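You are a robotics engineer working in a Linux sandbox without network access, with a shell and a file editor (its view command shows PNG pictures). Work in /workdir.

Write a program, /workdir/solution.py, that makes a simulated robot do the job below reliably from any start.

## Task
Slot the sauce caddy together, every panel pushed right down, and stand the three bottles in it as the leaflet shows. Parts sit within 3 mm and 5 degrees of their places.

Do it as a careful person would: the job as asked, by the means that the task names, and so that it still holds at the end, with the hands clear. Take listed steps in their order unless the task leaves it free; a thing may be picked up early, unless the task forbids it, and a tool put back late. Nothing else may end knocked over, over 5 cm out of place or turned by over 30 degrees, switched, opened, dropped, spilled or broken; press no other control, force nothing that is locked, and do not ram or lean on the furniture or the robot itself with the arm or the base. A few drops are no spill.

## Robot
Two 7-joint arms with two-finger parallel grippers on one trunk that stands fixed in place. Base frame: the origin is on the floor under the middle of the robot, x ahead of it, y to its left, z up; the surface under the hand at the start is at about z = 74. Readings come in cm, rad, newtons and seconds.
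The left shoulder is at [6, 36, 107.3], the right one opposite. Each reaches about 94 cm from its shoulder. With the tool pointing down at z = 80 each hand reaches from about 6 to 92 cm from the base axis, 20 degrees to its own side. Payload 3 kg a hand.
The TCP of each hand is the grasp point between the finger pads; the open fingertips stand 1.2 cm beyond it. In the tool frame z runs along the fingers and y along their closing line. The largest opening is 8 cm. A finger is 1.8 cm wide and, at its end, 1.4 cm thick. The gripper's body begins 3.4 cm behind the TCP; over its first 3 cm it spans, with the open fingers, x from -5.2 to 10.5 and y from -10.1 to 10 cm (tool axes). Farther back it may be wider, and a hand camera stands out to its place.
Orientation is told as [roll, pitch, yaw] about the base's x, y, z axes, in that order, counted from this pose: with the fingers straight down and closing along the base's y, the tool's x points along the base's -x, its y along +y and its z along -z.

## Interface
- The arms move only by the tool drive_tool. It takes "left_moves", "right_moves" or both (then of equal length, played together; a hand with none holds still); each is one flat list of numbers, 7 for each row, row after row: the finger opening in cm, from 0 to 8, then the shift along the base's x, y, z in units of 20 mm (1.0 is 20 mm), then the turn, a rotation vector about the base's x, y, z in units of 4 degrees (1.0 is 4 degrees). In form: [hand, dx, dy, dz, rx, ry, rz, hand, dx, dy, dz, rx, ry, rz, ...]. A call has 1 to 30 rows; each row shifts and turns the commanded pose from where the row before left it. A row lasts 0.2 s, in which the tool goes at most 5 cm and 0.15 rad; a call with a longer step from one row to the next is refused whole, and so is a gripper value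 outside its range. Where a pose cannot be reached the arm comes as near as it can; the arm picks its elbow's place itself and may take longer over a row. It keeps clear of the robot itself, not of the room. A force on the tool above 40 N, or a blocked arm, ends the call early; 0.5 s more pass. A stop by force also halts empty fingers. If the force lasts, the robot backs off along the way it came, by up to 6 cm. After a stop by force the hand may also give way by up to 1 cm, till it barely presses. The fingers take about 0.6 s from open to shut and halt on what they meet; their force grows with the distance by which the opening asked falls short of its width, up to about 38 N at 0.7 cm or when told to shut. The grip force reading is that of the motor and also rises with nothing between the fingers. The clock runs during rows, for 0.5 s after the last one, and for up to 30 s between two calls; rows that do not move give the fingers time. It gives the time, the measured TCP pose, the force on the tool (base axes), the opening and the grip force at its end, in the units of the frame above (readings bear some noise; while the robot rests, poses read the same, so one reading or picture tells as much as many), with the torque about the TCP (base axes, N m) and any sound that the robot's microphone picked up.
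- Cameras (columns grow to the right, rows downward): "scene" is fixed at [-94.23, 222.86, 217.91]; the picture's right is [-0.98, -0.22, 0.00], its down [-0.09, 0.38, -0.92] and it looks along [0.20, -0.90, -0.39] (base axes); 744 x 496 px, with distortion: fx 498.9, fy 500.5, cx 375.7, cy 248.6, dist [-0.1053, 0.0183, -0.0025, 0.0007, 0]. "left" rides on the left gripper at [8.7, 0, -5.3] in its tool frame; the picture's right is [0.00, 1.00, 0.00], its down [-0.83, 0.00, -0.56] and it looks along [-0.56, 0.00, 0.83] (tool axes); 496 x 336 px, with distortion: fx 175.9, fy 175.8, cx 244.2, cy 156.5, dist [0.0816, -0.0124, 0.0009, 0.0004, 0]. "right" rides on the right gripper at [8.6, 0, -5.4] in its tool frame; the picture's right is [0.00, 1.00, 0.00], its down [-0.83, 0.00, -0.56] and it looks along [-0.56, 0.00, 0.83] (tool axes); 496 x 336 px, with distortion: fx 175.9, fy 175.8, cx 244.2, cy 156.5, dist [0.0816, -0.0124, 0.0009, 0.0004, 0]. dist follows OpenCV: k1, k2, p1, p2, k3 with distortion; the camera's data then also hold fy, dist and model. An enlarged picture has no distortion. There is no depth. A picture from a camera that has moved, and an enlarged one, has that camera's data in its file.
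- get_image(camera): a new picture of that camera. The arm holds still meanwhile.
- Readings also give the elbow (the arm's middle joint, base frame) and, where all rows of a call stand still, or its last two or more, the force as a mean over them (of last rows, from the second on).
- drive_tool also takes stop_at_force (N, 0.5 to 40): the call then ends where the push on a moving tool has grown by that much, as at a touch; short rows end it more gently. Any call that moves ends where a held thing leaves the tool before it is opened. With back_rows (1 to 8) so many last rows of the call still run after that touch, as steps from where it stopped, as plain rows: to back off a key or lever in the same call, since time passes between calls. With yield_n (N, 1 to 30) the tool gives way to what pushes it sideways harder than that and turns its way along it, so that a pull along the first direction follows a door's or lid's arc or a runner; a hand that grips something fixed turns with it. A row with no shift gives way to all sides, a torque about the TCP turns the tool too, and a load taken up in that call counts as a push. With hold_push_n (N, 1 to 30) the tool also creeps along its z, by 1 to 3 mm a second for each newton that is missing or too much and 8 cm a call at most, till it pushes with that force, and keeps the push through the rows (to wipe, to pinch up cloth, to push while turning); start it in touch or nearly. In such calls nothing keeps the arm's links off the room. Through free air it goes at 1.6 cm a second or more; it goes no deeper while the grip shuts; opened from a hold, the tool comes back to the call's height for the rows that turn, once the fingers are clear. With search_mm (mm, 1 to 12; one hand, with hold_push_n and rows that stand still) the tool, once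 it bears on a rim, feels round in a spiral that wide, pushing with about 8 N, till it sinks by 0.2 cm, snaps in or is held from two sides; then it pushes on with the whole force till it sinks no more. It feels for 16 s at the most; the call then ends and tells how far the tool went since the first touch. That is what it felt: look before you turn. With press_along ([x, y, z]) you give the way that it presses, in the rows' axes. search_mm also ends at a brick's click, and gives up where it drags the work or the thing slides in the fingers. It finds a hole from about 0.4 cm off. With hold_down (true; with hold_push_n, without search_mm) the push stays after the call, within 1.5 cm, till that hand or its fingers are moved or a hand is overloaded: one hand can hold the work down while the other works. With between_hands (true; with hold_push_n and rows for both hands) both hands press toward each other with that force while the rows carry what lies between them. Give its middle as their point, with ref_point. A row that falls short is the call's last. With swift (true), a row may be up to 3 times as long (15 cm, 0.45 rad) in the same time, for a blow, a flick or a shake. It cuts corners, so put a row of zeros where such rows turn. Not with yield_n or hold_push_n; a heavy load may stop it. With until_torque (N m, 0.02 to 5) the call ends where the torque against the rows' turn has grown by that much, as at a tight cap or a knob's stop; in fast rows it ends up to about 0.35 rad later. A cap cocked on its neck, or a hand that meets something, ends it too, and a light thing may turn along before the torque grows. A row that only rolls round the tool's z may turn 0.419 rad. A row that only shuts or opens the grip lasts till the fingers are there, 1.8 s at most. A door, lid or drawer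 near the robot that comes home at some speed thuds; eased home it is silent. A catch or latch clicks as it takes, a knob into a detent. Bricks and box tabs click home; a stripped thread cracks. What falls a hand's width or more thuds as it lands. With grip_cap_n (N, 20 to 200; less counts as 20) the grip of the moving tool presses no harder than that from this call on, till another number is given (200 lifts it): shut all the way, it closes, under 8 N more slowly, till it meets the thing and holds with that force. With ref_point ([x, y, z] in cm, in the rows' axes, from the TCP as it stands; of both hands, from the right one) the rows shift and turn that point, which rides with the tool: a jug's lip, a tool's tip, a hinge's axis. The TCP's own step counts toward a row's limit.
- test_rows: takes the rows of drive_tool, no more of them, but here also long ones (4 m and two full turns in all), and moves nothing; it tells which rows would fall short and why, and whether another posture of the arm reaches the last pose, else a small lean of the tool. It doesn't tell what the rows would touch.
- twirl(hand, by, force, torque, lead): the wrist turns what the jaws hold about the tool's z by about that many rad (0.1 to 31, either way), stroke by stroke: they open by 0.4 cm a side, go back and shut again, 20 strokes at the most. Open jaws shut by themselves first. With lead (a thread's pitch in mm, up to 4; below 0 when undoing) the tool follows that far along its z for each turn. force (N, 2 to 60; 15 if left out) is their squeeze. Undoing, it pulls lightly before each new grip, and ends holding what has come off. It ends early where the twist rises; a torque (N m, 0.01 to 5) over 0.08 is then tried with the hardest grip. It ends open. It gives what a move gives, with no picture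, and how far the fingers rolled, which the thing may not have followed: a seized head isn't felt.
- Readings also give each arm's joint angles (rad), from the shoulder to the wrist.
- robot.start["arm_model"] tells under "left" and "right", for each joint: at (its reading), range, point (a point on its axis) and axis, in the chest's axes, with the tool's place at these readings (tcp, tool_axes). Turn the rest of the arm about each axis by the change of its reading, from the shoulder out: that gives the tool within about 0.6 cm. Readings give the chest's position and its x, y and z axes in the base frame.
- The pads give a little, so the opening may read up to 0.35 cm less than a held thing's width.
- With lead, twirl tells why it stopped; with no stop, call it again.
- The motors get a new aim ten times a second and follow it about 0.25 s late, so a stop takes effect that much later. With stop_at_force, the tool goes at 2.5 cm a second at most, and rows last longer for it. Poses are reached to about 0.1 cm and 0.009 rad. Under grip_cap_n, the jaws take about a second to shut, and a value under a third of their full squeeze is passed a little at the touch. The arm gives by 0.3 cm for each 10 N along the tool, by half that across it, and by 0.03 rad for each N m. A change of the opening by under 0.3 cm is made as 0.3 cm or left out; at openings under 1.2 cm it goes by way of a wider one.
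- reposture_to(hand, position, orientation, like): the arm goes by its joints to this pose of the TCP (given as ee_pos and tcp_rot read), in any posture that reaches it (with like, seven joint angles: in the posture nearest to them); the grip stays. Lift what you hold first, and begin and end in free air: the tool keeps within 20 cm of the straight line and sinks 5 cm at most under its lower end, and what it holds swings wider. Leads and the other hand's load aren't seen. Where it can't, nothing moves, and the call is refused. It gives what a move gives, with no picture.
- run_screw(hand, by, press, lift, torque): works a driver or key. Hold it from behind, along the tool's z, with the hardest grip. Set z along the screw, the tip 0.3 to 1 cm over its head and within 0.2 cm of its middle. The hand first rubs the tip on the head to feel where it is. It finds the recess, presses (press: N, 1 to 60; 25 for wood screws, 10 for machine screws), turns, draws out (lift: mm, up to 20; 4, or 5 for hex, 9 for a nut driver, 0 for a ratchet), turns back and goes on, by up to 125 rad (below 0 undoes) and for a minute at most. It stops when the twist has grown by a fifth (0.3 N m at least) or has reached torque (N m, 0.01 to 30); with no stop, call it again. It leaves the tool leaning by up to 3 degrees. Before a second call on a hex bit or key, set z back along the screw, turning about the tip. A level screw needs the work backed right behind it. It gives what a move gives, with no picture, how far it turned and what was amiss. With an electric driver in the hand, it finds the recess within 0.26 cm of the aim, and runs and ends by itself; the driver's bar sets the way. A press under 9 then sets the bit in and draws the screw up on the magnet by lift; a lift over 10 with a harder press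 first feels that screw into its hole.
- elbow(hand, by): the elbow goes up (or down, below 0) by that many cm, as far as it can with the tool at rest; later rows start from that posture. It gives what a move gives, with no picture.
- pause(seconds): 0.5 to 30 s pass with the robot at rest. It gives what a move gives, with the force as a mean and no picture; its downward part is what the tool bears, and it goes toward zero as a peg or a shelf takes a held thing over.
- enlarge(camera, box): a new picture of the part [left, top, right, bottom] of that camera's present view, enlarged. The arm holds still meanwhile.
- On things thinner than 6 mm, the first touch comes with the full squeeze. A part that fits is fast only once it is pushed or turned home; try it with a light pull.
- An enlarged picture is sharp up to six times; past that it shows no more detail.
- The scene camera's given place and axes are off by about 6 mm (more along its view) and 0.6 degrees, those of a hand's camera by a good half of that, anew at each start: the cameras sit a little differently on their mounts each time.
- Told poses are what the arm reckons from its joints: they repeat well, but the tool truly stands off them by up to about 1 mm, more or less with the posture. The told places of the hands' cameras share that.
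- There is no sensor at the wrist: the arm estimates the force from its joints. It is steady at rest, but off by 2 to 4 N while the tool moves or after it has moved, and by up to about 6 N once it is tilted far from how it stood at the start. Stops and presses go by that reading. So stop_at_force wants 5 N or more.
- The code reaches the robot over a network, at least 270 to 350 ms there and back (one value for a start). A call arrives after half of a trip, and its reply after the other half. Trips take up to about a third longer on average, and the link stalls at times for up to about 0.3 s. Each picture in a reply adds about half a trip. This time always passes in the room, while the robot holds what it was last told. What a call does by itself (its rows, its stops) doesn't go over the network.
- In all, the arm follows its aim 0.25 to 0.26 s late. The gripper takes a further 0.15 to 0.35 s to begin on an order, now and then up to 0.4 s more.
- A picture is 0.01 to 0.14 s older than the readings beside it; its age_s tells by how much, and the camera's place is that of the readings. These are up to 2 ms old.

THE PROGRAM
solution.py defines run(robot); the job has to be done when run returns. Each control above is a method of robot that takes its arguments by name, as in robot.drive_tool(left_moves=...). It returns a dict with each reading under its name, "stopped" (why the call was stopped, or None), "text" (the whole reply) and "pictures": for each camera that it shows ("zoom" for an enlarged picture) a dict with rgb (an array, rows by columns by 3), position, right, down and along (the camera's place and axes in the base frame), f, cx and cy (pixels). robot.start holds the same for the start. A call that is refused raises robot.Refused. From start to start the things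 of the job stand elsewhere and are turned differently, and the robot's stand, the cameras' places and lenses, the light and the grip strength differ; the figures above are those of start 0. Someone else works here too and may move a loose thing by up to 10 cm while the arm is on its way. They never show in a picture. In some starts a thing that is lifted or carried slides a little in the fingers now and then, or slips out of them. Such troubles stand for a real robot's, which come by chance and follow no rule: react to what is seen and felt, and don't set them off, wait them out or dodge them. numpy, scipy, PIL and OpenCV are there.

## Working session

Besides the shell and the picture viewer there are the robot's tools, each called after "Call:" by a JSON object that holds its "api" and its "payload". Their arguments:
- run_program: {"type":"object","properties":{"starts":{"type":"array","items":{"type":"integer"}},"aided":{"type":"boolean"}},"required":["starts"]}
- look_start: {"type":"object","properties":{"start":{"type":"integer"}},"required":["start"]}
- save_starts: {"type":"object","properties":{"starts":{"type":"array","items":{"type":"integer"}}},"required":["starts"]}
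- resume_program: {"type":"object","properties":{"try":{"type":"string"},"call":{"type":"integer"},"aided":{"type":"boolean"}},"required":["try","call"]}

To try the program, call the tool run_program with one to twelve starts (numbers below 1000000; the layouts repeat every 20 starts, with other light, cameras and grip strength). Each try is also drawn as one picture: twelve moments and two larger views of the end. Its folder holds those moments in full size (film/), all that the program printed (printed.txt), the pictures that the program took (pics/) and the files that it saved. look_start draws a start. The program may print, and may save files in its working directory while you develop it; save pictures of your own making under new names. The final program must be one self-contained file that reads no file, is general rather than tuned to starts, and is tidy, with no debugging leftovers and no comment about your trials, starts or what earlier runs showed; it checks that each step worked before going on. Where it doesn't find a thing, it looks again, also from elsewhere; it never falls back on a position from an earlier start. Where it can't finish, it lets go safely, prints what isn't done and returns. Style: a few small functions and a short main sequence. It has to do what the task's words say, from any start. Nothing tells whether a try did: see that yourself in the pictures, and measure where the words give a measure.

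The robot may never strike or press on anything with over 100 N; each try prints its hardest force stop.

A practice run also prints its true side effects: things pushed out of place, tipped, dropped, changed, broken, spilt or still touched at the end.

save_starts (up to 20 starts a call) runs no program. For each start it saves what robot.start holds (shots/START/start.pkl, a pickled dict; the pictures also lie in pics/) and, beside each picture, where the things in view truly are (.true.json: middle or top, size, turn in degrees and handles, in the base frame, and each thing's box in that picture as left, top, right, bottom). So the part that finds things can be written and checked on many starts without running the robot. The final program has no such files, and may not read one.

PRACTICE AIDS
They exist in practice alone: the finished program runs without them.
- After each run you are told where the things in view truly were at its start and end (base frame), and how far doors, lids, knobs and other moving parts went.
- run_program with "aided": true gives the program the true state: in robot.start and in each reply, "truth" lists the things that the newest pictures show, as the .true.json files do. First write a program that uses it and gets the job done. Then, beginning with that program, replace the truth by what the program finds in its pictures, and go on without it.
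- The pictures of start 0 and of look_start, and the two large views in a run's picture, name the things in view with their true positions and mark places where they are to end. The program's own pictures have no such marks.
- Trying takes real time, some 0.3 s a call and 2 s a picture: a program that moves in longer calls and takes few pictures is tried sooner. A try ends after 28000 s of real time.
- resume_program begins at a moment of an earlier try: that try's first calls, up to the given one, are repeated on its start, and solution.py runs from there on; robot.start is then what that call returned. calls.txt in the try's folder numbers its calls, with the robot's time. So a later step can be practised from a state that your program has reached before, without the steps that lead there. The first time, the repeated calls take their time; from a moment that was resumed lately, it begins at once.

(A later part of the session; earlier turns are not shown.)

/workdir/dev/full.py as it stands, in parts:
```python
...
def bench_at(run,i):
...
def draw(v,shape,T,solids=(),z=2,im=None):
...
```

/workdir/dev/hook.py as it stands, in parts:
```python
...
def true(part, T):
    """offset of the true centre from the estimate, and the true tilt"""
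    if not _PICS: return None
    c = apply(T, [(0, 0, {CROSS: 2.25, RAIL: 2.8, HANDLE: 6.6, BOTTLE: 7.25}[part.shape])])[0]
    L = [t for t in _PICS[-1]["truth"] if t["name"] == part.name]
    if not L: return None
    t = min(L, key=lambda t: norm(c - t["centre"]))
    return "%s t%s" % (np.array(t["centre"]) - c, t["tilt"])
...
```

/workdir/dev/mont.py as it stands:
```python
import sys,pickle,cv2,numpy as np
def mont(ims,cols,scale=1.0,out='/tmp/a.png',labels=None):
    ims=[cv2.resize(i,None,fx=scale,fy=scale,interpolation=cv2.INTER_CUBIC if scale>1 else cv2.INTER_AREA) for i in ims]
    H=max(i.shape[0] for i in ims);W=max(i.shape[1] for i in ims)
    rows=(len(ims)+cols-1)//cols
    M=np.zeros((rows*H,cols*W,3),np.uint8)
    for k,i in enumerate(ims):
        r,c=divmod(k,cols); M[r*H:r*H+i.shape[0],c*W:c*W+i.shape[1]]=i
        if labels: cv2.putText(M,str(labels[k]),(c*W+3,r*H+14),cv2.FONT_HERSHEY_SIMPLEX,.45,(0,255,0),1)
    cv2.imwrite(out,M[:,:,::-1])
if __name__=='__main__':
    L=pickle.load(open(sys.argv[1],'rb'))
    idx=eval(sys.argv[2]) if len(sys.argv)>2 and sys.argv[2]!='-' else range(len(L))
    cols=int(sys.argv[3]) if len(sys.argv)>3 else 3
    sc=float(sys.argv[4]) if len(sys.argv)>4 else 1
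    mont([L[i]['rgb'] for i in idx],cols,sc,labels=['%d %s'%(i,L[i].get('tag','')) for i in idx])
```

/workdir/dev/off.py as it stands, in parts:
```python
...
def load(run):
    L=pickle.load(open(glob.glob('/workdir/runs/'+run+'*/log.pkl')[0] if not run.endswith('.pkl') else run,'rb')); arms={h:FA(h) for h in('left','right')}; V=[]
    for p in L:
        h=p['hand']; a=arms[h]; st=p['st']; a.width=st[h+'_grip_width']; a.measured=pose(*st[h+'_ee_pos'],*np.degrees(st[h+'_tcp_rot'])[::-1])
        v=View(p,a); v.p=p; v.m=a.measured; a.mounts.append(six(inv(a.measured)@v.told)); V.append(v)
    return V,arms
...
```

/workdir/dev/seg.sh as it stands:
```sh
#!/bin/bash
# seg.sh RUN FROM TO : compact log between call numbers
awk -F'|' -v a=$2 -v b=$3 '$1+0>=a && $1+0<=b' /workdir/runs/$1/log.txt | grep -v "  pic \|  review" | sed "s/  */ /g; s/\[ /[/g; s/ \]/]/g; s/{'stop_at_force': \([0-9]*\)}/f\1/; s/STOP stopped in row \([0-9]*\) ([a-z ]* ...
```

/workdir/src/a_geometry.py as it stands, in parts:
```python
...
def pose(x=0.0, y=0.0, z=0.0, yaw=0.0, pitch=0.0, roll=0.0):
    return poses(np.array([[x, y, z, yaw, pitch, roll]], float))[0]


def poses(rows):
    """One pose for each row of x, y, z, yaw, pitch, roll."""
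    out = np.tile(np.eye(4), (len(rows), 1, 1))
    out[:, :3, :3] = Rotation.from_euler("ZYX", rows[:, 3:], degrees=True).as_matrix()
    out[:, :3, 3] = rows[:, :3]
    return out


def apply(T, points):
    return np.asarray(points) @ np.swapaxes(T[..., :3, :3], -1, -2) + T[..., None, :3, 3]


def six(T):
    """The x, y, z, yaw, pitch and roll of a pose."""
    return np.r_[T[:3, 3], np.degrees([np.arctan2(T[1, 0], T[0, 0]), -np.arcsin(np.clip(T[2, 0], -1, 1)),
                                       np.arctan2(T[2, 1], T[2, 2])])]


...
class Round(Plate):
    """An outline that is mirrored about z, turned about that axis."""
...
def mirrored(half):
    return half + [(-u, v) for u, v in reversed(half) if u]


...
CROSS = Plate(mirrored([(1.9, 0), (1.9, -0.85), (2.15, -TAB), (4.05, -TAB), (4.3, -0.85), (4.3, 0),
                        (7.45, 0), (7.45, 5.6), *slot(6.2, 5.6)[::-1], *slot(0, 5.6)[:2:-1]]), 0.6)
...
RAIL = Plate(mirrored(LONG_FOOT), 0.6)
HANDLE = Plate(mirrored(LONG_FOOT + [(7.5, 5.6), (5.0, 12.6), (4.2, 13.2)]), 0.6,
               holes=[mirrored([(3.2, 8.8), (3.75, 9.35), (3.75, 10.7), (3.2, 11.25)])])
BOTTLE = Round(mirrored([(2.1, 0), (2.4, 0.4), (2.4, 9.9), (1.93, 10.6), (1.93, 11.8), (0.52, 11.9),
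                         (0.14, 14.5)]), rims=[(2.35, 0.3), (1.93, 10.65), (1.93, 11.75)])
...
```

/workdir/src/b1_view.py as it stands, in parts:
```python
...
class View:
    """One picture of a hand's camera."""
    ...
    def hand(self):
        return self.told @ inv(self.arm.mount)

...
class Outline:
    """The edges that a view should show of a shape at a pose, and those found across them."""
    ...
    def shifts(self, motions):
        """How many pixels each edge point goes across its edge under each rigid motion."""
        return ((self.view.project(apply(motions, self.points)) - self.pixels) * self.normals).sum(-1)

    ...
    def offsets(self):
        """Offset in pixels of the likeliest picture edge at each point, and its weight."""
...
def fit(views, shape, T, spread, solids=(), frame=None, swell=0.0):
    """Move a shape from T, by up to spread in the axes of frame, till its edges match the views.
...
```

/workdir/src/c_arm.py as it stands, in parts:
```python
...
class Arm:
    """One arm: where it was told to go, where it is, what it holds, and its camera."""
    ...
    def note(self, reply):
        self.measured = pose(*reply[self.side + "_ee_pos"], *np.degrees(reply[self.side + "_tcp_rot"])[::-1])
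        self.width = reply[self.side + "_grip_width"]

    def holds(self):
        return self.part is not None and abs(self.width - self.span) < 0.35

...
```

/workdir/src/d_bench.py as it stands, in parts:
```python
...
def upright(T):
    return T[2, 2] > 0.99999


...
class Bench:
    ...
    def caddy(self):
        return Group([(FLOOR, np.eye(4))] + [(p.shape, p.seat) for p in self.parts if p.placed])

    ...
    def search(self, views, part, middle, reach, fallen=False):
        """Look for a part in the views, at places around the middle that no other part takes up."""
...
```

View /tmp/a.png

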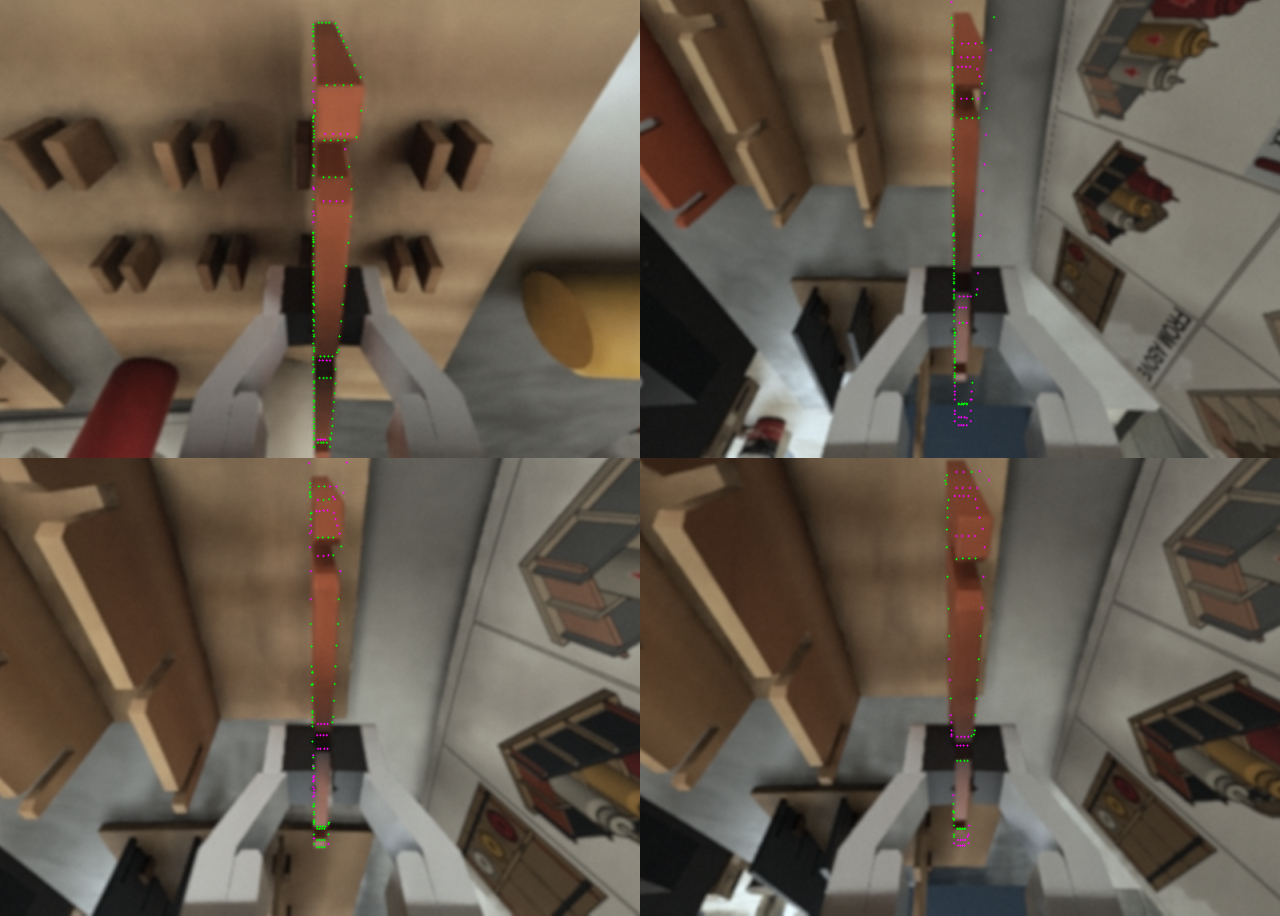

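```bash
cd /workdir && cat > dev/holds.py <<'EOF'
import re,sys,glob,numpy as np
for f in sorted(glob.glob('/workdir/runs/'+sys.argv[1]+'*/log.txt')):
    prev=None
    for l in open(f):
        if '=====' in l: name=l.split('=====')[1].strip()[:7]
        if ' plan ' in l or 'meeting' in l: prev=None
        m=re.search(r'held \[([^\]]*)\] (\S+) true (?:\[([^\]]*)\] t(\d+))?',l)
        if m:
            h=np.array(m[1].split(),float); t=np.array(m[3].split(),float) if m[3] else np.zeros(3)
            flag=prev is not None and (np.abs(h-prev)[:3].max()>.45 or abs(h[4]-prev[4])>2.5)
            if flag or float(m[2])<.6 or np.abs(t).max()>.45: print(f.split('/')[-2][4:],l.split()[0],name,'prev',None if prev is None else prev[[0,2,4]],'now',h[[0,2,4]],m[2],'err',t,m[4])
            prev=h
EOF
python3 dev/holds.py 021 | grep -v "^start2 " | sed 's/  */ /g'
```

```text
start1 249|501 side ra prev [ 6.6 -6.35 13.98] now [ 6.9 -6.21 12.75] 0.72 err [-0.12 0.17 -0.51] 1
start11 219|430 handle prev None now [ 2.83 -11.67 -2.42] 0.89 err [-0.02 0.14 -0.49] 0
start11 248|479 side ra prev [ 6.95 -6.84 15.68] now [ 6.76 -5.9 13.71] 0.78 err [-0.17 0.53 -0.65] 1
start11 256|499 side ra prev [ 6.76 -5.9 13.71] now [ 6.67 -6.63 17.29] 0.87 err [-0.14 0.27 0.33] 1
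start12 183|351 handle prev [ 2.75 -12.29 0.61] now [ 2.91 -11.74 -2.54] 0.76 err [-0.13 0.22 -0.35] 1
start12 294|598 ketchup prev None now [ -0.07 -11.79 0.18] 0.56 err [ 0.2 0.01 -0.16] 1
start12 298|603 ketchup prev [ -0.07 -11.79 0.18] now [ 1.000e-02 -1.177e+01 -6.300e-01] 0.58 err [ 0.18 0.13 -0.14] 1
start12 300|607 ketchup prev [ 1.000e-02 -1.177e+01 -6.300e-01] now [ -0.16 -11.71 -0.53] 0.51 err [ 0.37 0.1 -0.18] 1
start12 322|659 ketchup prev None now [ 0.17 -12.15 -0.35] 0.59 err [0.04 0.21 0.04] 1
start12 326|664 ketchup prev [ 0.17 -12.15 -0.35] now [ 1.000e-02 -1.242e+01 -3.500e-01] 0.59 err [ 0.14 -0.02 -0.12] 0
start12 354|728 ketchup prev [ -0.03 -11.99 -0.08] now [ -0.13 -11.93 -0.17] 0.58 err [ 0.28 0.12 -0.21] 1
start12 382|788 ketchup prev [ 0.13 -12.16 -0.27] now [ -0.18 -11.94 -0.29] 0.52 err [ 0.12 -0.06 -0.24] 1
start12 406|847 ketchup prev None now [ -0.26 -11.71 0.05] 0.54 err [ 0.3 -0.18 -0.26] 1
start12 528|1127 mustard prev None now [ -3.33 -11.4 15.18] 0.55 err [ 0.41 0.09 -0.22] 0
start13 181|348 handle prev None now [ 2.22 -11.78 -0.29] 0.78 err [ 0.21 0.46 -0.43] 0
start13 204|390 side ra prev None now [ 7.82 -7.18 13.93] 0.85 err [0.24 0.9 0.21] 0
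start13 207|394 side ra prev [ 7.82 -7.18 13.93] now [ 6.95 -6.74 14.52] 0.87 err [-0.06 0.11 -0.02] 0
start13 222|434 side ra prev [ 6.95 -6.74 14.52] now [ 6.85 -7.2 16.5 ] 0.87 err [ 0.11 -0.15 0.45] 0
start13 224|436 side ra prev [ 6.85 -7.2 16.5 ] now [ 6.69 -6.55 15.59] 0.88 err [ 0. 0.23 -0.16] 2
start13 278|545 ketchup prev [ -0.14 -11.68 -0.48] now [ -0.12 -11.7 -0.49] 0.59 err [ 0.21 -0.03 -0.28] 1
start14 140|311 divider prev None now [-0.09 -4.67 2.79] 0.57 err [0.13 0.07 0.61] 0
start14 145|318 divider prev [-0.09 -4.67 2.79] now [ 0.08 -4.2 -0.22] 0.82 err [ 0.06 -0.06 0.11] 3
start14 310|644 ketchup prev None now [ -0.21 -11.68 -0.46] 0.59 err [ 0.17 -0.05 -0.22] 0
start14 314|649 ketchup prev [ -0.21 -11.68 -0.46] now [ -0.17 -11.65 -0.98] 0.56 err [-0.07 -0.27 -0.13] 1
start14 316|653 ketchup prev [ -0.17 -11.65 -0.98] now [ 0.3 -11.9 -1.18] 0.68 err [-0.04 0.18 0.08] 1
start14 340|719 ketchup prev None now [ 0.59 -12.05 -2.04] 0.57 err [-0.02 0.46 0.17] 0
start14 344|724 ketchup prev [ 0.59 -12.05 -2.04] now [ 0.63 -12.07 -2.09] 0.7 err [0.03 0.46 0.2 ] 2
start14 371|795 ketchup prev None now [ 0.18 -11.86 -0.3 ] 0.59 err [ 0.03 0.1 -0.07] 0
start14 375|801 ketchup prev [ 0.18 -11.86 -0.3 ] now [ -0.04 -11.68 -0.95] 0.58 err [-0.05 -0.19 -0.23] 0
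start14 377|804 ketchup prev [ -0.04 -11.68 -0.95] now [ 0.43 -11.95 -0.93] 0.69 err [0.05 0.23 0.07] 1
start14 401|871 ketchup prev None now [ 8.35 -8.86 -40.72] 0.57 err [ 0.2 3.48 -1.4 ] 0
start14 405|877 ketchup prev [ 8.35 -8.86 -40.72] now [ 4.61 -11.58 -20.72] 0.71 err [-0.02 0.15 0.38] 18
start14 408|883 ketchup prev [ 4.61 -11.58 -20.72] now [ 2.76 -11.98 -12.31] 0.74 err [-0.03 0.26 0.24] 10
start14 425|928 ketchup prev [ 2.72 -11.96 -12.25] now [ 2.36 -12.12 -12.09] 0.55 err [ 0.02 -0.07 -0.07] 1
start14 450|996 ketchup prev None now [ 0.05 -11.91 -0.03] 0.57 err [-0.04 0.02 0.03] 0
start14 454|1000 ketchup prev [ 0.05 -11.91 -0.03] now [ -0.07 -11.77 -0.42] 0.55 err [ 0.01 -0.18 -0.07] 0
start14 456|1004 ketchup prev [ -0.07 -11.77 -0.42] now [ -0.13 -11.75 -0.51] 0.58 err [-0.08 -0.27 -0.18] 1
start14 533|1159 mustard prev [ -3.21 -11.45 14.97] now [ -3.27 -11.37 14.75] 0.57 err [-0.06 -0.2 -0.12] 0
start14 535|1162 mustard prev [ -3.27 -11.37 14.75] now [ -2.28 -11.82 11.9 ] 0.61 err [-0.03 0.53 0.03] 1
start15 210|430 end pan prev [ 1.41 -0.53 0.05] now [ 3.01 -5.35 -16.79] 0.78 err [ 0.22 -0.32 0.16] 40
start15 214|438 end pan prev [ 3.01 -5.35 -16.79] now [ 3.34 -5.16 -12.46] 0.86 err [-0.03 -0.18 0.02] 5
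start15 349|700 ketchup prev None now [ -0.19 -11.79 -0.56] 0.53 err [ 0.06 -0.08 -0.07] 0
start15 353|704 ketchup prev [ -0.19 -11.79 -0.56] now [ -0.25 -11.77 -0.44] 0.58 err [ 0.19 -0.08 -0.17] 1
start15 410|845 ketchup prev None now [ 0.29 -12. -0.37] 0.55 err [-0.12 0.15 0. ] 0
start17 270|534 ketchup prev None now [ -0.05 -11.78 -0.18] 0.57 err [ 0.14 0.14 -0.13] 0
start17 274|541 ketchup prev [ -0.05 -11.78 -0.18] now [ -0.03 -11.81 -0.03] 0.51 err [ 0.06 0.07 -0.12] 1
start17 276|544 ketchup prev [ -0.03 -11.81 -0.03] now [ 0.83 -12.1 -2.14] 0.72 err [0.35 0.72 0.17] 1
start17 300|612 ketchup prev None now [ -0.16 -11.9 0.03] 0.54 err [ 0.09 0.19 -0.08] 0
start17 304|616 ketchup prev [ -0.16 -11.9 0.03] now [ -0.26 -11.85 0.15] 0.55 err [ 0.13 0.09 -0.1 ] 1
start17 306|620 ketchup prev [ -0.26 -11.85 0.15] now [ -0.06 -11.94 -0.09] 0.56 err [ 0.12 0.31 -0.06] 1
start17 324|655 mustard prev [ -2.97 -11.46 14.79] now [ -3. -11.41 14.59] 0.54 err [ 0.1 0.1 -0.15] 0
start17 402|836 mayonna prev [ 0.5 -12.05 -1.66] now [ -0.03 -11.76 -1.48] 0.59 err [ 0.23 -0.03 -0.33] 1
start17 426|898 mayonna prev None now [ -0.15 -11.98 0.02] 0.51 err [ 0.11 0.01 -0.11] 0
start17 454|963 mayonna prev None now [ 0.06 -11.98 -0.08] 0.54 err [-0.01 -0.03 -0.05] 0
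start19 188|352 handle prev [ 2.42 -12.18 1.34] now [ 2.11 -11.79 0.3 ] 0.76 err [-0.06 0.54 -0.52] 2
start19 306|599 ketchup prev [ 0.17 -12.06 -0.18] now [ -0.16 -11.89 0.04] 0.59 err [-0.1 -0.24 -0.24] 1
start6 352|702 ketchup prev None now [ -0.16 -11.66 -0.43] 0.57 err [-0.05 -0.12 -0.21] 1
start6 368|726 ketchup prev None now [ -0.15 -11.62 -0.74] 0.58 err [ 0. -0.18 -0.23] 0
start6 434|873 ketchup prev None now [ 10.08 -6.67 -55.58] 0.56 err [-0.29 -0.08 0.33] 90
start6 437|881 ketchup prev [ 10.08 -6.67 -55.58] now [ 9.42 -6.4 -55.48] 0.52 err [-0.2 0.23 -0.6 ] 3
start6 482|952 ketchup prev None now [ -0.19 -11.64 -0.62] 0.52 err [ 0.03 -0.17 -0.23] 0
start6 566|1131 ketchup prev None now [ -0.2 -11.66 -0.33] 0.59 err [-0. -0.14 -0.18] 1
start6 582|1155 ketchup prev None now [ -0.18 -11.7 -0.09] 0.58 err [-0.01 -0.14 -0.18] 0
```

```bash
cd /workdir && cat > dev/holdset.py <<'EOF'
# builds /tmp/holds.pkl: sequences of pictures of held parts, with the pose known before the grip
exec(open('/workdir/dev/full.py').read())
out=[]
for d in sorted(sum([glob.glob('/workdir/runs/'+p+'*/log.txt') for p in sys.argv[1:]],[])):
    run=d.split('/')[-2]; L=pickle.load(open(d[:-3]+'pkl','rb')); seq=None; pic=None; pv=None
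    for l in open(d):
        m=re.search(r'=====\s(.*)',l)
        if m: name=m[1].strip()
        m=re.search(r'  pic (\d+)',l)
        if m: pic=int(m[1])
        m=re.search(r'pick view \[([^\]]*)\]',l)
        if m: pv=pose(*np.array(m[1].split(),float)); seq=None
        m=re.search(r'held \[([^\]]*)\] (\S+)',l)
        if m:
            if seq is None or seq['hand']!=L[pic]['hand']: seq=dict(run=run,name=name,pre=pv,hand=L[pic]['hand'],pics=[],est=[]); out.append(seq); pv=None
            seq['pics'].append(L[pic]); seq['est'].append((pose(*np.array(m[1].split(),float)),float(m[2])))
pickle.dump(out,open('/tmp/holds.pkl','wb')); print(len(out))
CZ={'di':2.25,'en':2.25,'si':2.8,'ha':6.6}
for s in out:
    cz=CZ.get(s['name'][:2],7.25); rows=[]
    for p,(H,sh) in zip(s['pics'],s['est']):
        st=p['st']; h=s['hand']; M=pose(*st[h+'_ee_pos'],*np.degrees(st[h+'_tcp_rot'])[::-1]); c=apply(M@H,[(0,0,cz)])[0]
        T=[t for t in p['truth'] if t['name']==s['name']]
        if T: t=min(T,key=lambda t:norm(c-t['centre'])); rows.append(np.r_[apply(inv(M),[t['centre']])[0],st[h+'_grip_width']])
    rows=np.array(rows)
    if len(rows)>1 and np.abs(rows-rows[0])[:,[0,2]].max()>.28: print(s['run'][4:],s['pics'][0]['tag'],s['name'][:7],' '.join(str(r[[0,2,3]]) for r in rows[:5]))
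EOF
python3 dev/holdset.py 021 | sed 's/  */ /g'
```

```text
136
start11 c242 side ra [ 7.71 -3.94 0.61] [ 7.65 -3.93 0.61] [ 7.63 -3.97 0.61] [ 7.82 -3.66 0.61]
start12 c322 ketchup [ 0.06 -4.86 3.73] [ 0.13 -5.38 3.7 ] [ 0.1 -5.37 3.7 ]
start12 c406 ketchup [ 0.14 -4.73 3.7 ] [ 0.16 -5.03 3.7 ] [ 0.15 -5.07 3.7 ]
start14 c401 ketchup [ 0.13 -4.75 3.64] [ 1.71 -4.54 3.64] [ 0.89 -4.74 3.64] [ 0.95 -4.66 3.64] [ 0.97 -5.11 3.64]
start2 c156 end pan [ 0.13 -1.87 0.61] [-0.02 -4.44 0.53] [ 0.18 -4.26 0.53] [ 0.04 -4.02 0.53] [-0.01 -4. 0.53]
start6 c434 ketchup [ 4.01 -2.17 3.78] [ 3.71 -2.82 3.78]
```

```bash
cd /workdir && nproc && cat > /tmp/t2.py <<'EOF'
exec(open('/workdir/dev/full.py').read())
from multiprocessing import Pool
S=pickle.load(open('/tmp/holds.pkl','rb'))
SH={'di':CROSS,'en':CROSS,'si':RAIL,'ha':HANDLE}; CZ={'di':2.25,'en':2.25,'si':2.8,'ha':6.6}
def mkview(p):
    a=Arm(FakeRobot,p['hand']); s=p['state']['arms'][p['hand']]; a.camera_error=s['camera_error']; a.wood=s['wood']; a.mounts=[six(s['mount'])]; a.note(p['st']); v=View(p,a); v.p=p; return v
def job(s):
    if s['pre'] is None: return []
    shape=SH.get(s['name'][:2],BOTTLE); cz=CZ.get(s['name'][:2],7.25); V=[mkview(p) for p in s['pics']]
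    if abs(V[0].opening-(3.75 if shape is BOTTLE else .6))>.3: return []
    H0=inv(V[0].arm.measured)@s['pre']
    if shape is BOTTLE and not upright(s['pre']): return []
    if abs(H0[1,3])>.6: return []
    H0[1,3]=0; out=[]
    for v in V[1:3]:
        E=v.hand@H0; T=[t for t in v.p['truth'] if t['name']==s['name']]
        if not T: continue
        c=apply(E,[(0,0,cz)])[0]; t=np.array(min(T,key=lambda t:norm(c-t['centre']))['centre'])
        res=[]
        for spread in ((.001,.1,.001,.5,.001,.05),(.001,.1,.8,.5,.001,.05),(.8,.1,.8,.5,.001,.05),(.8,.1,.8,.5,8,.05)):
            F,sh=fit([v],shape,E,spread,frame=v.hand,swell=.05)
            e=v.hand[:3,:3].T@(t-apply(F,[(0,0,cz)])[0]); res.append(np.r_[e,sh,six(inv(v.hand)@F)[4]-six(H0)[4]])
        out.append((s['run'],v.p['tag'],s['name'],np.array(res)))
    return out
if __name__=='__main__':
    R=sum(Pool(8).map(job,S),[]); pickle.dump(R,open('/tmp/r2.pkl','wb'))
    for k in ('di','en','ha','si','ke','mu','ma'):
        A=np.array([r[3] for r in R if r[2].startswith(k)]); print(k,len(A))
        for j in range(4): print('   ',j,'med',np.median(A[:,j],0),'p90|e|',np.percentile(np.abs(A[:,j][:,[0,2,4]]),90,axis=0),'max',np.abs(A[:,j][:,[0,2]]).max(0),'share p5 %.2f'%np.percentile(A[:,j,3],5),'gain p50/p90/max',np.percentile(A[:,j,3]-A[:,0,3],[50,90,100]))
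EOF
OMP_NUM_THREADS=1 python3 /tmp/t2.py | sed 's/  */ /g'
```

```text
2
di 43
 0 med [ 0. -0. 0.07 0.73 -0. ] p90|e| [0.18 0.21 0. ] max [0.29 0.27] share p5 0.60 gain p50/p90/max [0. 0. 0.]
 1 med [ 0. -0. 0.04 0.77 -0. ] p90|e| [0.18 0.16 0. ] max [0.29 0.22] share p5 0.66 gain p50/p90/max [0.04 0.09 0.2 ]
 2 med [ 0.06 -0.01 0.02 0.8 -0. ] p90|e| [0.19 0.13 0. ] max [0.27 0.19] share p5 0.73 gain p50/p90/max [0.08 0.12 0.2 ]
 3 med [ 0.06 -0.01 0.02 0.82 -0.04] p90|e| [0.18 0.13 0.3 ] max [0.27 0.19] share p5 0.73 gain p50/p90/max [0.08 0.12 0.23]
en 41
 0 med [ 0.01 -0.01 0.04 0.79 0. ] p90|e| [0.18 0.23 0. ] max [0.26 2.23] share p5 0.65 gain p50/p90/max [0. 0. 0.]
 1 med [ 0.01 -0. 0. 0.81 -0. ] p90|e| [0.18 0.19 0. ] max [0.26 2.35] share p5 0.74 gain p50/p90/max [0.02 0.12 0.21]
 2 med [ 0.04 -0.01 0. 0.85 -0. ] p90|e| [0.21 0.18 0. ] max [0.89 2.48] share p5 0.79 gain p50/p90/max [0.05 0.14 0.21]
 3 med [ 0.05 -0.01 0. 0.85 -0.04] p90|e| [0.22 0.14 0.36] max [1.48 1.45] share p5 0.80 gain p50/p90/max [0.06 0.12 0.21]
ha 18
 0 med [ 0.03 -0.03 0.08 0.82 0. ] p90|e| [0.12 0.16 0. ] max [0.15 0.26] share p5 0.73 gain p50/p90/max [0. 0. 0.]
 1 med [ 0.03 -0.02 -0.06 0.83 0. ] p90|e| [0.12 0.19 0. ] max [0.15 0.3 ] share p5 0.73 gain p50/p90/max [0. 0.03 0.05]
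 2 med [ 0.03 -0.03 -0.08 0.86 -0. ] p90|e| [0.22 0.19 0. ] max [0.53 0.59] share p5 0.75 gain p50/p90/max [0.01 0.07 0.2 ]
 3 med [ 0.08 -0.03 -0.15 0.86 -0.11] p90|e| [0.21 0.23 1.51] max [0.3 0.26] share p5 0.79 gain p50/p90/max [0.02 0.07 0.14]
si 36
 0 med [ 0.01 -0.05 0.04 0.87 -0. ] p90|e| [0.16 0.17 0. ] max [0.21 0.29] share p5 0.78 gain p50/p90/max [0. 0. 0.]
 1 med [ 0.01 -0.05 0.02 0.88 0. ] p90|e| [0.16 0.18 0. ] max [0.21 0.25] share p5 0.81 gain p50/p90/max [0.01 0.06 0.08]
 2 med [ 0.01 -0.05 0.02 0.88 0. ] p90|e| [0.16 0.17 0. ] max [0.23 0.22] share p5 0.81 gain p50/p90/max [0.02 0.06 0.09]
 3 med [ 0. -0.05 0.04 0.89 -0.06] p90|e| [0.18 0.28 1.18] max [0.31 1.54] share p5 0.71 gain p50/p90/max [0.02 0.08 0.09]
ke 49
 0 med [ 0. -0.01 -0.03 0.59 0. ] p90|e| [0.27 0.23 0. ] max [1.62 0.66] share p5 0.43 gain p50/p90/max [0. 0. 0.]
 1 med [ 0. -0. -0.08 0.65 0. ] p90|e| [0.27 0.2 0. ] max [1.62 0.42] share p5 0.54 gain p50/p90/max [0.04 0.14 0.3 ]
 2 med [ 0.13 -0.01 -0.15 0.63 0. ] p90|e| [0.27 0.23 0. ] max [1.02 0.28] share p5 0.51 gain p50/p90/max [0.01 0.16 0.24]
 3 med [-0.2 -0. -0.05 0.68 -0.89] p90|e| [0.54 0.27 2.33] max [0.66 0.31] share p5 0.57 gain p50/p90/max [0.09 0.2 0.27]
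mu 24
 0 med [ 0.14 0.02 -0.35 0.6 0. ] p90|e| [0.23 0.49 0. ] max [0.26 0.61] share p5 0.43 gain p50/p90/max [0. 0. 0.]
 1 med [ 0.14 0.01 -0.24 0.71 0. ] p90|e| [0.23 0.34 0. ] max [0.26 0.37] share p5 0.51 gain p50/p90/max [0.07 0.21 0.23]
 2 med [ 0.13 0.01 -0.22 0.72 0. ] p90|e| [0.23 0.32 0. ] max [0.31 0.37] share p5 0.50 gain p50/p90/max [0.08 0.23 0.35]
 3 med [ 0.07 0.02 -0.17 0.72 -0.15] p90|e| [0.27 0.35 1.29] max [0.48 0.39] share p5 0.57 gain p50/p90/max [0.11 0.25 0.32]
ma 18
 0 med [ 0.01 0.04 -0.16 0.65 -0. ] p90|e| [0.17 0.23 0. ] max [0.21 0.27] share p5 0.46 gain p50/p90/max [0. 0. 0.]
 1 med [ 0.01 0.04 -0.12 0.69 0. ] p90|e| [0.17 0.25 0. ] max [0.21 0.29] share p5 0.61 gain p50/p90/max [0.05 0.15 0.23]
 2 med [ 0.11 0.04 -0.17 0.66 0. ] p90|e| [0.16 0.28 0. ] max [0.22 0.32] share p5 0.61 gain p50/p90/max [0.03 0.14 0.19]
 3 med [ 0.15 0.05 -0.17 0.69 -0.57] p90|e| [0.28 0.33 1.26] max [0.38 0.35] share p5 0.64 gain p50/p90/max [0.05 0.2 0.23]
```

```bash
cd /workdir && cat > /tmp/t3.py <<'EOF'
exec(open('/tmp/t2.py').read().split("def job")[0])
ims=[]
for run,k in (('021_start19','ke'),('021_start19','mu'),('021_start17','ma')):
    s=[s for s in S if s['run']==run and s['name'].startswith(k)][0]
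    v=mkview(s['pics'][1]); H0=inv(mkview(s['pics'][0]).arm.measured)@s['pre']; H0[1,3]=0
    F,sh=fit([v],BOTTLE,v.hand@H0,(.001,.1,.8,.5,.001,.05),frame=v.hand,swell=.05); print(sh,six(inv(v.hand)@F))
    ims.append(draw(v,BOTTLE,F,z=3)[200:900,480:1000])
b,V=bench_at('021_start19',30)
for tag in ('c283','c334'):
    v=[v for v in V if v.p['tag']==tag][0]; fl=v.p['state']['floor']; seat=b.parts[7 if tag=='c283' else 8].seat
    F,sh=fit([v],BOTTLE,fl@seat,(.8,.8,.3,0,0,0)); ims.append(draw(v,BOTTLE,F,z=3)[200:900,480:1000])
mont(ims,5,0.6)
EOF
python3 /tmp/t3.py
```

```text
0.6762925668850069 [ -0.05   0.03 -11.9   -0.03  -0.    -0.3 ]
0.5921987634683464 [ -3.17  -0.08 -11.33   1.94  15.18  -0.19]
0.6256801835249891 [  0.08  -0.04 -12.17  -0.05   0.     0.  ]
```

View /tmp/a.png

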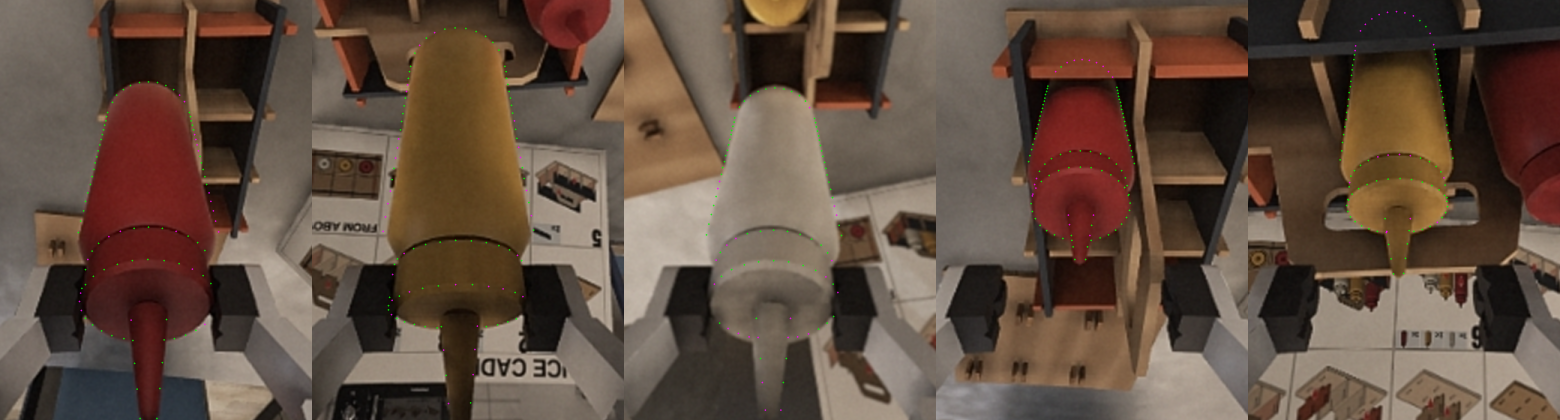

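```bash
cd /workdir && cat > /tmp/t4.py <<'EOF'
exec(open('/tmp/t2.py').read().split("def job")[0])
C=[]
for run in ('021_start19','021_start17','021_start13','021_start1','021_start12'):
    b,V=bench_at(run,30); log=open('/workdir/runs/'+run+'/log.txt').read()
    for p in b.parts[:7]: p.placed=True
    seen=set()
    for m in re.finditer(r'(\d+)\|\d+   floor \[([^\]]*)\].*\n\d+\|\d+   bottle \[([^\]]*)\]',log):
        r=np.array(m[3].split(),float); k=round(r[0]/6.8)
        if k in seen: continue
        seen.add(k); v=[v for v in V if v.p['tag']=='c'+m[1]][0]; fl=pose(*np.array(m[2].split(),float))
        C.append((v,fl@pose(r[0],r[1],.7),[(b.caddy(),fl)],None))
    for s in [s for s in S if s['run']==run and 'bottle' in s['name'] and s['pre'] is not None and upright(s['pre'])][::2][:2]:
        v=mkview(s['pics'][1]); H0=inv(mkview(s['pics'][0]).arm.measured)@s['pre']; H0[1,3]=0
        C.append((v,fit([v],BOTTLE,v.hand@H0,(.001,.1,.8,.5,.001,.05),frame=v.hand,swell=.05)[0],[],1))
def model(q):
    R,zs,rc,z0,z1,rn,rt,zt,rf,zf=q
    return Round(mirrored([(2.1,0),(R,.4),(R,zs),(rc,z0-.05),(rc,z1),(rn,z1+.02),(rt,zt)]),rims=[(rf,zf),(rc,z0),(rc,z1)])
def lsq(v,shape,T,solids,spread,frame):
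    spread=np.array(spread,float)
    for _ in range(3):
        o=Outline(v,shape,T,solids,4); off,w=o.offsets()
        sl=o.shifts(frame@poses(np.diag(spread)/100)@inv(frame)).T*100
        st=least_squares(lambda q:np.r_[w*(sl@q-off),2*q],np.zeros(6),loss='cauchy',f_scale=.5).x
        M=frame@pose(*st*spread)@inv(frame); T=M@T; frame=M@frame
    return np.mean(w*np.exp(-.5*((sl@st-off)/.8)**2))
def score(q):
    m=model(q); r=np.array([lsq(v,m,T,so,(.3,.3,.3 if h else 0,0,0,0),pose(*T[:3,3])) for v,T,so,h in C]); hs=np.array([c[3]==1 for c in C]); return r[hs].mean()+r[~hs].mean(),r[hs].mean(),r[~hs].mean()
q=np.array([2.4,9.9,1.93,10.75,11.9,.52,.14,14.6,2.35,.3]); step=np.array([.03,.15,.04,.08,.08,.03,.03,.15,.08,.1]); best=score(q); print(len(C),best)
with Pool(2) as P:
  for it in range(5):
    for i in range(len(q)):
        Q=[q+s*step*(np.arange(len(q))==i) for s in (-1,1)]
        for qq,sc in zip(Q,P.map(score,Q)):
            if sc[0]>best[0]: best,q=sc,qq
    print(q,np.array(best),flush=True)
EOF
OMP_NUM_THREADS=1 timeout 560 python3 /tmp/t4.py
```

```text
23 (np.float64(1.2690999700214136), np.float64(0.52253220861217), np.float64(0.7465677614092437))
[ 2.37 10.05  1.93 10.75 11.9   0.55  0.17 14.75  2.35  0.3 ] [1.33 0.59 0.74]
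[ 2.37 10.05  1.93 10.75 11.9   0.58  0.2  14.6   2.35  0.3 ] [1.36 0.6  0.76]
[ 2.37  9.9   1.93 10.75 11.9   0.61  0.2  14.45  2.43  0.3 ] [1.37 0.61 0.76]
[ 2.4   9.75  1.93 10.67 11.9   0.64  0.2  14.6   2.51  0.2 ] [1.41 0.61 0.8 ]
[ 2.4   9.9   1.93 10.67 11.9   0.64  0.2  14.45  2.51  0.2 ] [1.41 0.61 0.8 ]
```

```bash
cd /workdir && dev/seg.sh 021_start8 124 150 200 | grep -v " [lr] [0-9]* \[.*w [08]\.0"; grep "plan\|search div" runs/021_start8/log.txt | tail -7 | sed 's/  */ /g' | cut -c1-200; grep "pic" runs/021_start8/log.txt | awk -F'|' '$1>128 && $1<146' | tr -s ' ' | tr '\n' ';'
```

```text
129|231 search divider panel [50.34 20.46 74.55 -2.82 -2.46 81.47] 0.77 [0.77 0.5 0.4 0.4 0.36] [0.09 0.07 0.02] t81
130|231 plan divider panel left 21.0 grip [-5.5 -1.02 2.8 160. -0. -90.] pick [55.64 17.57 76.21 -5.87 17.31 -8.93] place [52.54 1.38 103.05 -8.32 -7.67 -42.4] 3 2
131|265 l 8 [55.66 19.07 93.57] [-5.9 17.3 -9.] F [-0.9, 2.3, -0.4] w 7.63 0.0 
132|265 pick view [50.31 20.45 74.49 177.46 3.33 -79.59] 0.82 true [0.11 0.06 0.] t81
133|267 l 5 [55.62 18.39 80.5] [-6.42 16.39 -10.6] F [0.9, 1.1, -0.2] w 7.63 0.2 
134|267 pick view [50.32 20.46 74.49 177.36 2.38 -81.2] 0.82 true [0.1 0.06 0.07] t81
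135|270 l 4 f8 [55.62 17.84 77.17] [-6.02 17.3 -9.22] F [0.4, 3.4, 1.2] w 7.63 0.0 
136|272 l 5 f6 [55.62 17.78 77.07] [-6.02 17.3 -9.] F [-0.5, 3.8, 1.6] w 7.63 0.1 TOUCH3
138|276 l 4 [55.62 17.78 77.08] [-5.9 17.3 -9.11] F [-0.3, 3.7, 0.7] w 1.19 0.1 
139|277 l 3 [56.82 18.27 80.87] [-5.9 17.3 -9.] F [-0.1, 0.7, -0.6] w 1.19 0.0 
139|277 TROUBLE the fingers did not close on the divider panel
140|280 l 9 [56.82 18.27 93.52] [-5.9 17.3 -9.] F [1.3, 1.6, 0.8] w 1.19 0.1 
143|283 l 7 [46.97 14.02 105.87] [-0.11 5.1 -0.4] F [-1.2, -0.1, 0.7] w 1.19 0.0 
146|286 l 7 [50.97 -0.07 105.84] [-0.11 5.21 -0.4] F [0.0, 1.4, -1.3] w 1.19 0.1 
147|286 find_caddy [57.87 2.74 74.51 -81.63 -0. 0.] 0.73
149|296 l 7 [40.23 6.23 95.85] [15.18 -10.03 -0.23] F [0.6, 0.7, 0.2] w 1.19 0.0 
130|231 plan divider panel left 21.0 grip [ -5.5 -1.02 2.8 160. -0. -90. ] pick [55.64 17.57 76.21 -5.87 17.31 -8.93] place [ 52.54 1.38 103.05 -8.32 -7.67 -42.4 ] 3 2
165|310 search divider panel [50.32 20.45 74.55 -2.82 -2.44 81.61] 0.77 [0.77 0.51 0.41 0.39 0.38] [0.1 0.07 0.02] t81
166|310 plan divider panel left 23.8 grip [ -5.5 -1.02 2.8 -20. -0. 90. ] pick [ 55.62 17.57 76.2 174.19 -17.34 8.79] place [ 51.87 1.91 102.21 -180. -0. 45. ] 3 2
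203|402 search divider panel [50.34 20.46 74.57 -2.81 -2.39 81.64] 0.78 [0.78 0.52 0.4 0.39 0.38] [0.08 0.06 0.01] t81
204|402 plan divider panel left 26.99 grip [ -5.5 -1.02 2.8 160. -0. -90. ] pick [55.64 17.57 76.21 -5.8 17.39 -8.76] place [ 52.54 1.38 103.05 -8.32 -7.67 -42.4 ] 3 2
239|483 search divider panel [50.33 20.45 74.55 -2.8 -2.4 81.8 ] 0.77 [0.77 0.48 0.39 0.38 0.37] [0.09 0.07 0.03] t81
240|483 plan divider panel left 29.55 grip [ -5.5 -1.02 2.8 -20. -0. 90. ] pick [ 55.63 17.56 76.19 174.27 -17.39 8.59] place [ 51.87 1.91 102.21 -180. -0. 45. ] 3 2
129|231 pic 35 left;130|231 plan divider panel left 21.0 grip [ -5.5 -1.02 2.8 160. -0. -90. ] pick [55.64 17.57 76.21 -5.87 17.31 -8.93] place [ 52.54 1.38 103.05 -8.32 -7.67 -42.4 ] 3 2;132|265 pic 36 left;132|265 pick view [ 50.31 20.45 74.49 177.46 3.33 -79.59] 0.82 true [0.11 0.06 0. ] t81;134|267 pic 37 left;134|267 pick view [ 50.32 20.46 74.49 177.36 2.38 -81.2 ] 0.82 true [0.1 0.06 0.07] t81;144|283 pic 38 left;
```

```bash
cd /workdir && python3 dev/mont.py runs/021_start8/log.pkl "[30,31,33,36,37,34]" 3 1.05
```

```text
(no output)
```

View /tmp/a.png

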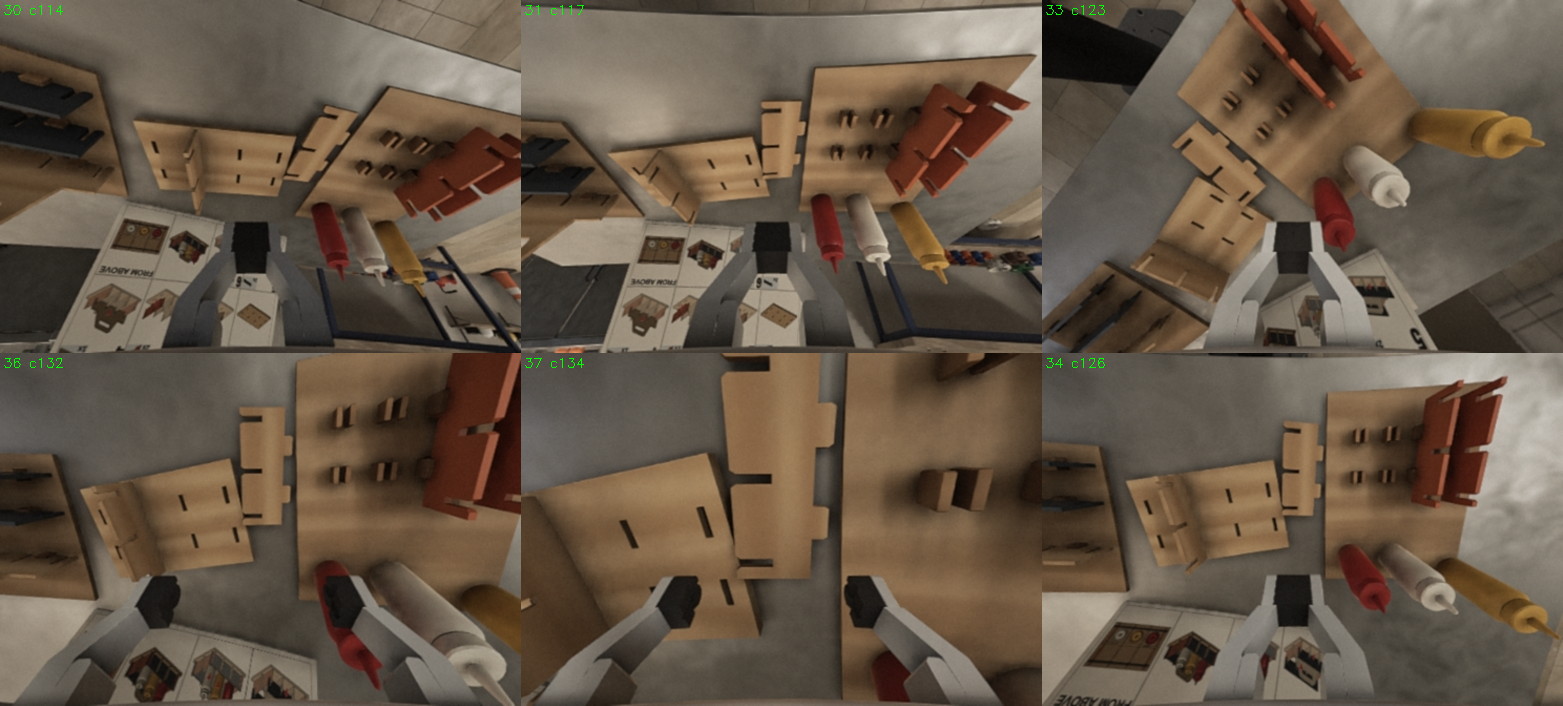

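```bash
cd /workdir && python3 - <<'EOF'
import pickle,re,numpy as np,json,glob
for run in ('021_start14','021_start15'):
    L=pickle.load(open('runs/%s/log.pkl'%run,'rb')); prev=None
    for p in L:
        for t in p['truth']:
            if t['name']=='caddy floor':
                c=np.r_[t['centre'],t['yaw']]
                if prev is not None and np.abs(c-prev)[:2].max()>.35: print(run,ptag,'->',p['tag'],prev,c)
                prev=c; ptag=p['tag']
seen=set()
for f in sorted(glob.glob('shots/*/pics/*scene.true.json'))[:20]:
    T=json.load(open(f)); T=T['things'] if isinstance(T,dict) else T
    for b in [t for t in T if 'board' in t['name']]:
        a=np.radians(b['yaw']); R=np.array([[np.cos(a),np.sin(a)],[-np.sin(a),np.cos(a)]])
        s=' '.join('%s%s'%(t['name'][:3],np.round(R@(np.array(t['centre'][:2])-b['centre'][:2]),1)) for t in T if ('rail' in b['name'] and ('side' in t['name'] or 'handle' in t['name'])) or ('div' in b['name'] and ('divider p' in t['name'] or 'end' in t['name'] or 'mayo' in t['name'])))
        if len(seen)<5: print(b['name'],b['size'],s); seen.add(s)
print([ (t['name'],t['centre'],t['size']) for t in T if 'table' in t['name'] or 'count' in t['name']], sorted({t['name'] for t in T}))
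EOF
dev/seg.sh 021_start14 394 412 150 | grep -v "pick view"; dev/seg.sh 021_start15 384 392 150
```

```text
021_start14 c405 -> c408 [ 57.9  -0.4  74.7 176. ] [ 59.5  -1.   74.7 178. ]
021_start14 c408 -> c417 [ 59.5  -1.   74.7 178. ] [ 60.3  -1.2  74.7 178. ]
021_start15 c156 -> c167 [  59.    -6.2   74.7 -100. ] [  60.    -6.5   74.7 -103. ]
caddy divider board [24.0, 32.0, 2.9] end[-7.  -6.5] div[ 2.2 -6.6] div[ 6.9 -6.6] end[-2.4 -6.6] may[ 0.1 10.9]
caddy rail board [25.0, 26.0, 2.5] sid[  0. -10.] sid[-0.  -3.9] han[-0.  4.]
caddy rail board [25.0, 26.0, 2.5] sid[ -0.1 -10. ] sid[-0. -4.] han[-0.  4.]
caddy divider board [24.0, 32.0, 2.9] end[-6.9 -6.5] div[ 2.4 -6.6] div[ 6.9 -6.5] end[-2.3 -6.5] may[ 0. 11.]
caddy rail board [25.0, 26.0, 2.5] sid[ 0.1 -9.9] sid[ 0. -4.] han[-0.  4.]
[] ['caddy divider board', 'caddy floor', 'caddy rail board', 'divider panel', 'end panel', 'handle panel', 'ketchup bottle', 'mayonnaise bottle', 'mustard bottle', 'sauce caddy leaflet', 'side rail']
394|862 l 18 [50.99 -2.56 97.43] [-93.79 0. -0.4] F [-1.9, 1.4, -1.6] w 5.84 0.2 
396|864 l 3 [50.95 -2.65 91.44] [-93.79 0. -0.4] F [-2.4, 1.1, 0.4] w 5.84 0.0 
398|867 l 4 f8 [51.03 -2.55 88.44] [-93.68 0. -0.4] F [-1.2, 2.3, -0.2] w 5.84 0.0 
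399|869 l 5 f6 [50.99 -2.59 87.44] [-93.68 0. -0.4] F [-2.7, 2.1, 0.0] w 5.84 0.0 
400|871 l 4 [51. -2.57 87.45] [-93.68 0. -0.4] F [-3.1, 2.1, 0.2] w 3.64 43.2 
401|871 held [8.35 -0.05 -8.86 -0.53 -40.72 0.35] 0.57 true [0.2 3.48 -1.4] t0
402|874 l 2 [51.04 -2.5 90.4] [-93.68 0. -0.4] F [-2.9, 2.1, -4.7] w 3.64 43.2 
402|874 seat 2.84
403|874 carry 12.81 0.88
404|877 l 9 [51.06 -2.26 99.56] [-92.76 40.62 0.23] F [-0.5, 1.7, -3.3] w 3.64 43.1 
405|877 held [4.61 -0.15 -11.58 -1.02 -20.72 -0.14] 0.71 true [-0.02 0.15 0.38] t18
405|877 floor [57.9 -0.32 74.56 -3.99 -0. 0.] 0.78
406|882 l 3 [50.75 -2.66 94.95] [-92.7 20.91 -0.11] F [-4.4, 4.4, -2.3] w 3.64 42.9 
407|883 l 1 [50.91 -2.75 94.85] [-92.99 20.68 0.17] F [-6.5, 3.1, -0.8] w 3.64 43.0 
408|883 held [2.76 -0.36 -11.98 -3.08 -12.31 -0.66] 0.74 true [-0.03 0.26 0.24] t10
408|883 floor [58.97 -0.98 74.56 -2.41 -0. 0.] 0.51
409|887 l 2 [52.27 -3.61 93.61] [-89.32 12.09 2.12] F [-3.2, 2.8, -2.7] w 3.64 42.9 
410|888 l 1 [52.12 -3.63 93.62] [-88.87 12.38 1.38] F [-1.8, 2.2, -3.4] w 3.64 43.2 
410|888 aim [52.12 -3.64 87.55 -89.11 12.26 1.34] off [-0.03 0.01 6.07 0.24 0.12 0.02]
411|890 l 17 f7 [52.21 -3.62 93.06] [-88.98 12.2 0.92] F [-1.9, 2.4, -4.0] w 3.64 43.2 TOUCH4
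412|894 l 17 [52.13 -3.7 93.06] [-89.09 12.2 0.92] F [-2.0, 3.4, 2.2] w 3.64 42.8 
384|781 l 3 [58.58 0.97 94.3] [-103.13 1.49 0.] F [0.8, -3.9, 1.7] w 3.69 43.5 
385|781 held [0.59 -0.09 -12.09 0.51 -1.53 -0.12] 0.69 true [0.03 0.39 0.13] t2
385|781 floor [60.14 -6.55 74.5 -102.37 -0. 0.] 0.72
386|783 l 1 [58.72 1.02 93.38] [-103.13 1.49 -0.11] F [0.6, -2.0, 0.2] w 3.69 43.8 
386|783 aim [58.7 1. 87.3 -102.87 1.53 0.11] off [-0.02 -0.04 6.08 -0.26 -0.04 -0.23]
387|788 l 17 f7 [58.69 1.05 87.47] [-102.5 1.49 -0.11] F [0.5, -0.3, 0.9] w 3.69 43.8 TOUCH17
387|788 left 0.67
388|790 l 4 [58.69 1.06 87.45] [-102.5 1.49 -0.11] F [0.5, -0.3, 2.6] w 4.89 0.1 
389|791 l 3 [58.7 0.99 91.39] [-102.5 1.49 0.] F [0.6, -1.8, -0.1] w 4.89 0.0 
390|791 floor [60.14 -6.54 74.54 -102.4 -0. 0.] 0.76
390|791 bottle [-7.36 -3.02 0.91 0. -0. 0.] 0.82 0.61 [-0.07 0. -0.1] t0
390|791 TROUBLE the ketchup bottle stands 6 mm off its place
391|794 l 1 [58.67 0.93 92.54] [-102.5 1.49 0.] F [2.4, -3.6, 0.9] w 4.89 0.1 
392|795 r 1 [36.01 -49.92 107.71] [0. -0.17 -0.52] F [1.4, -0.7, 1.0] w 0.0 33.7 
```

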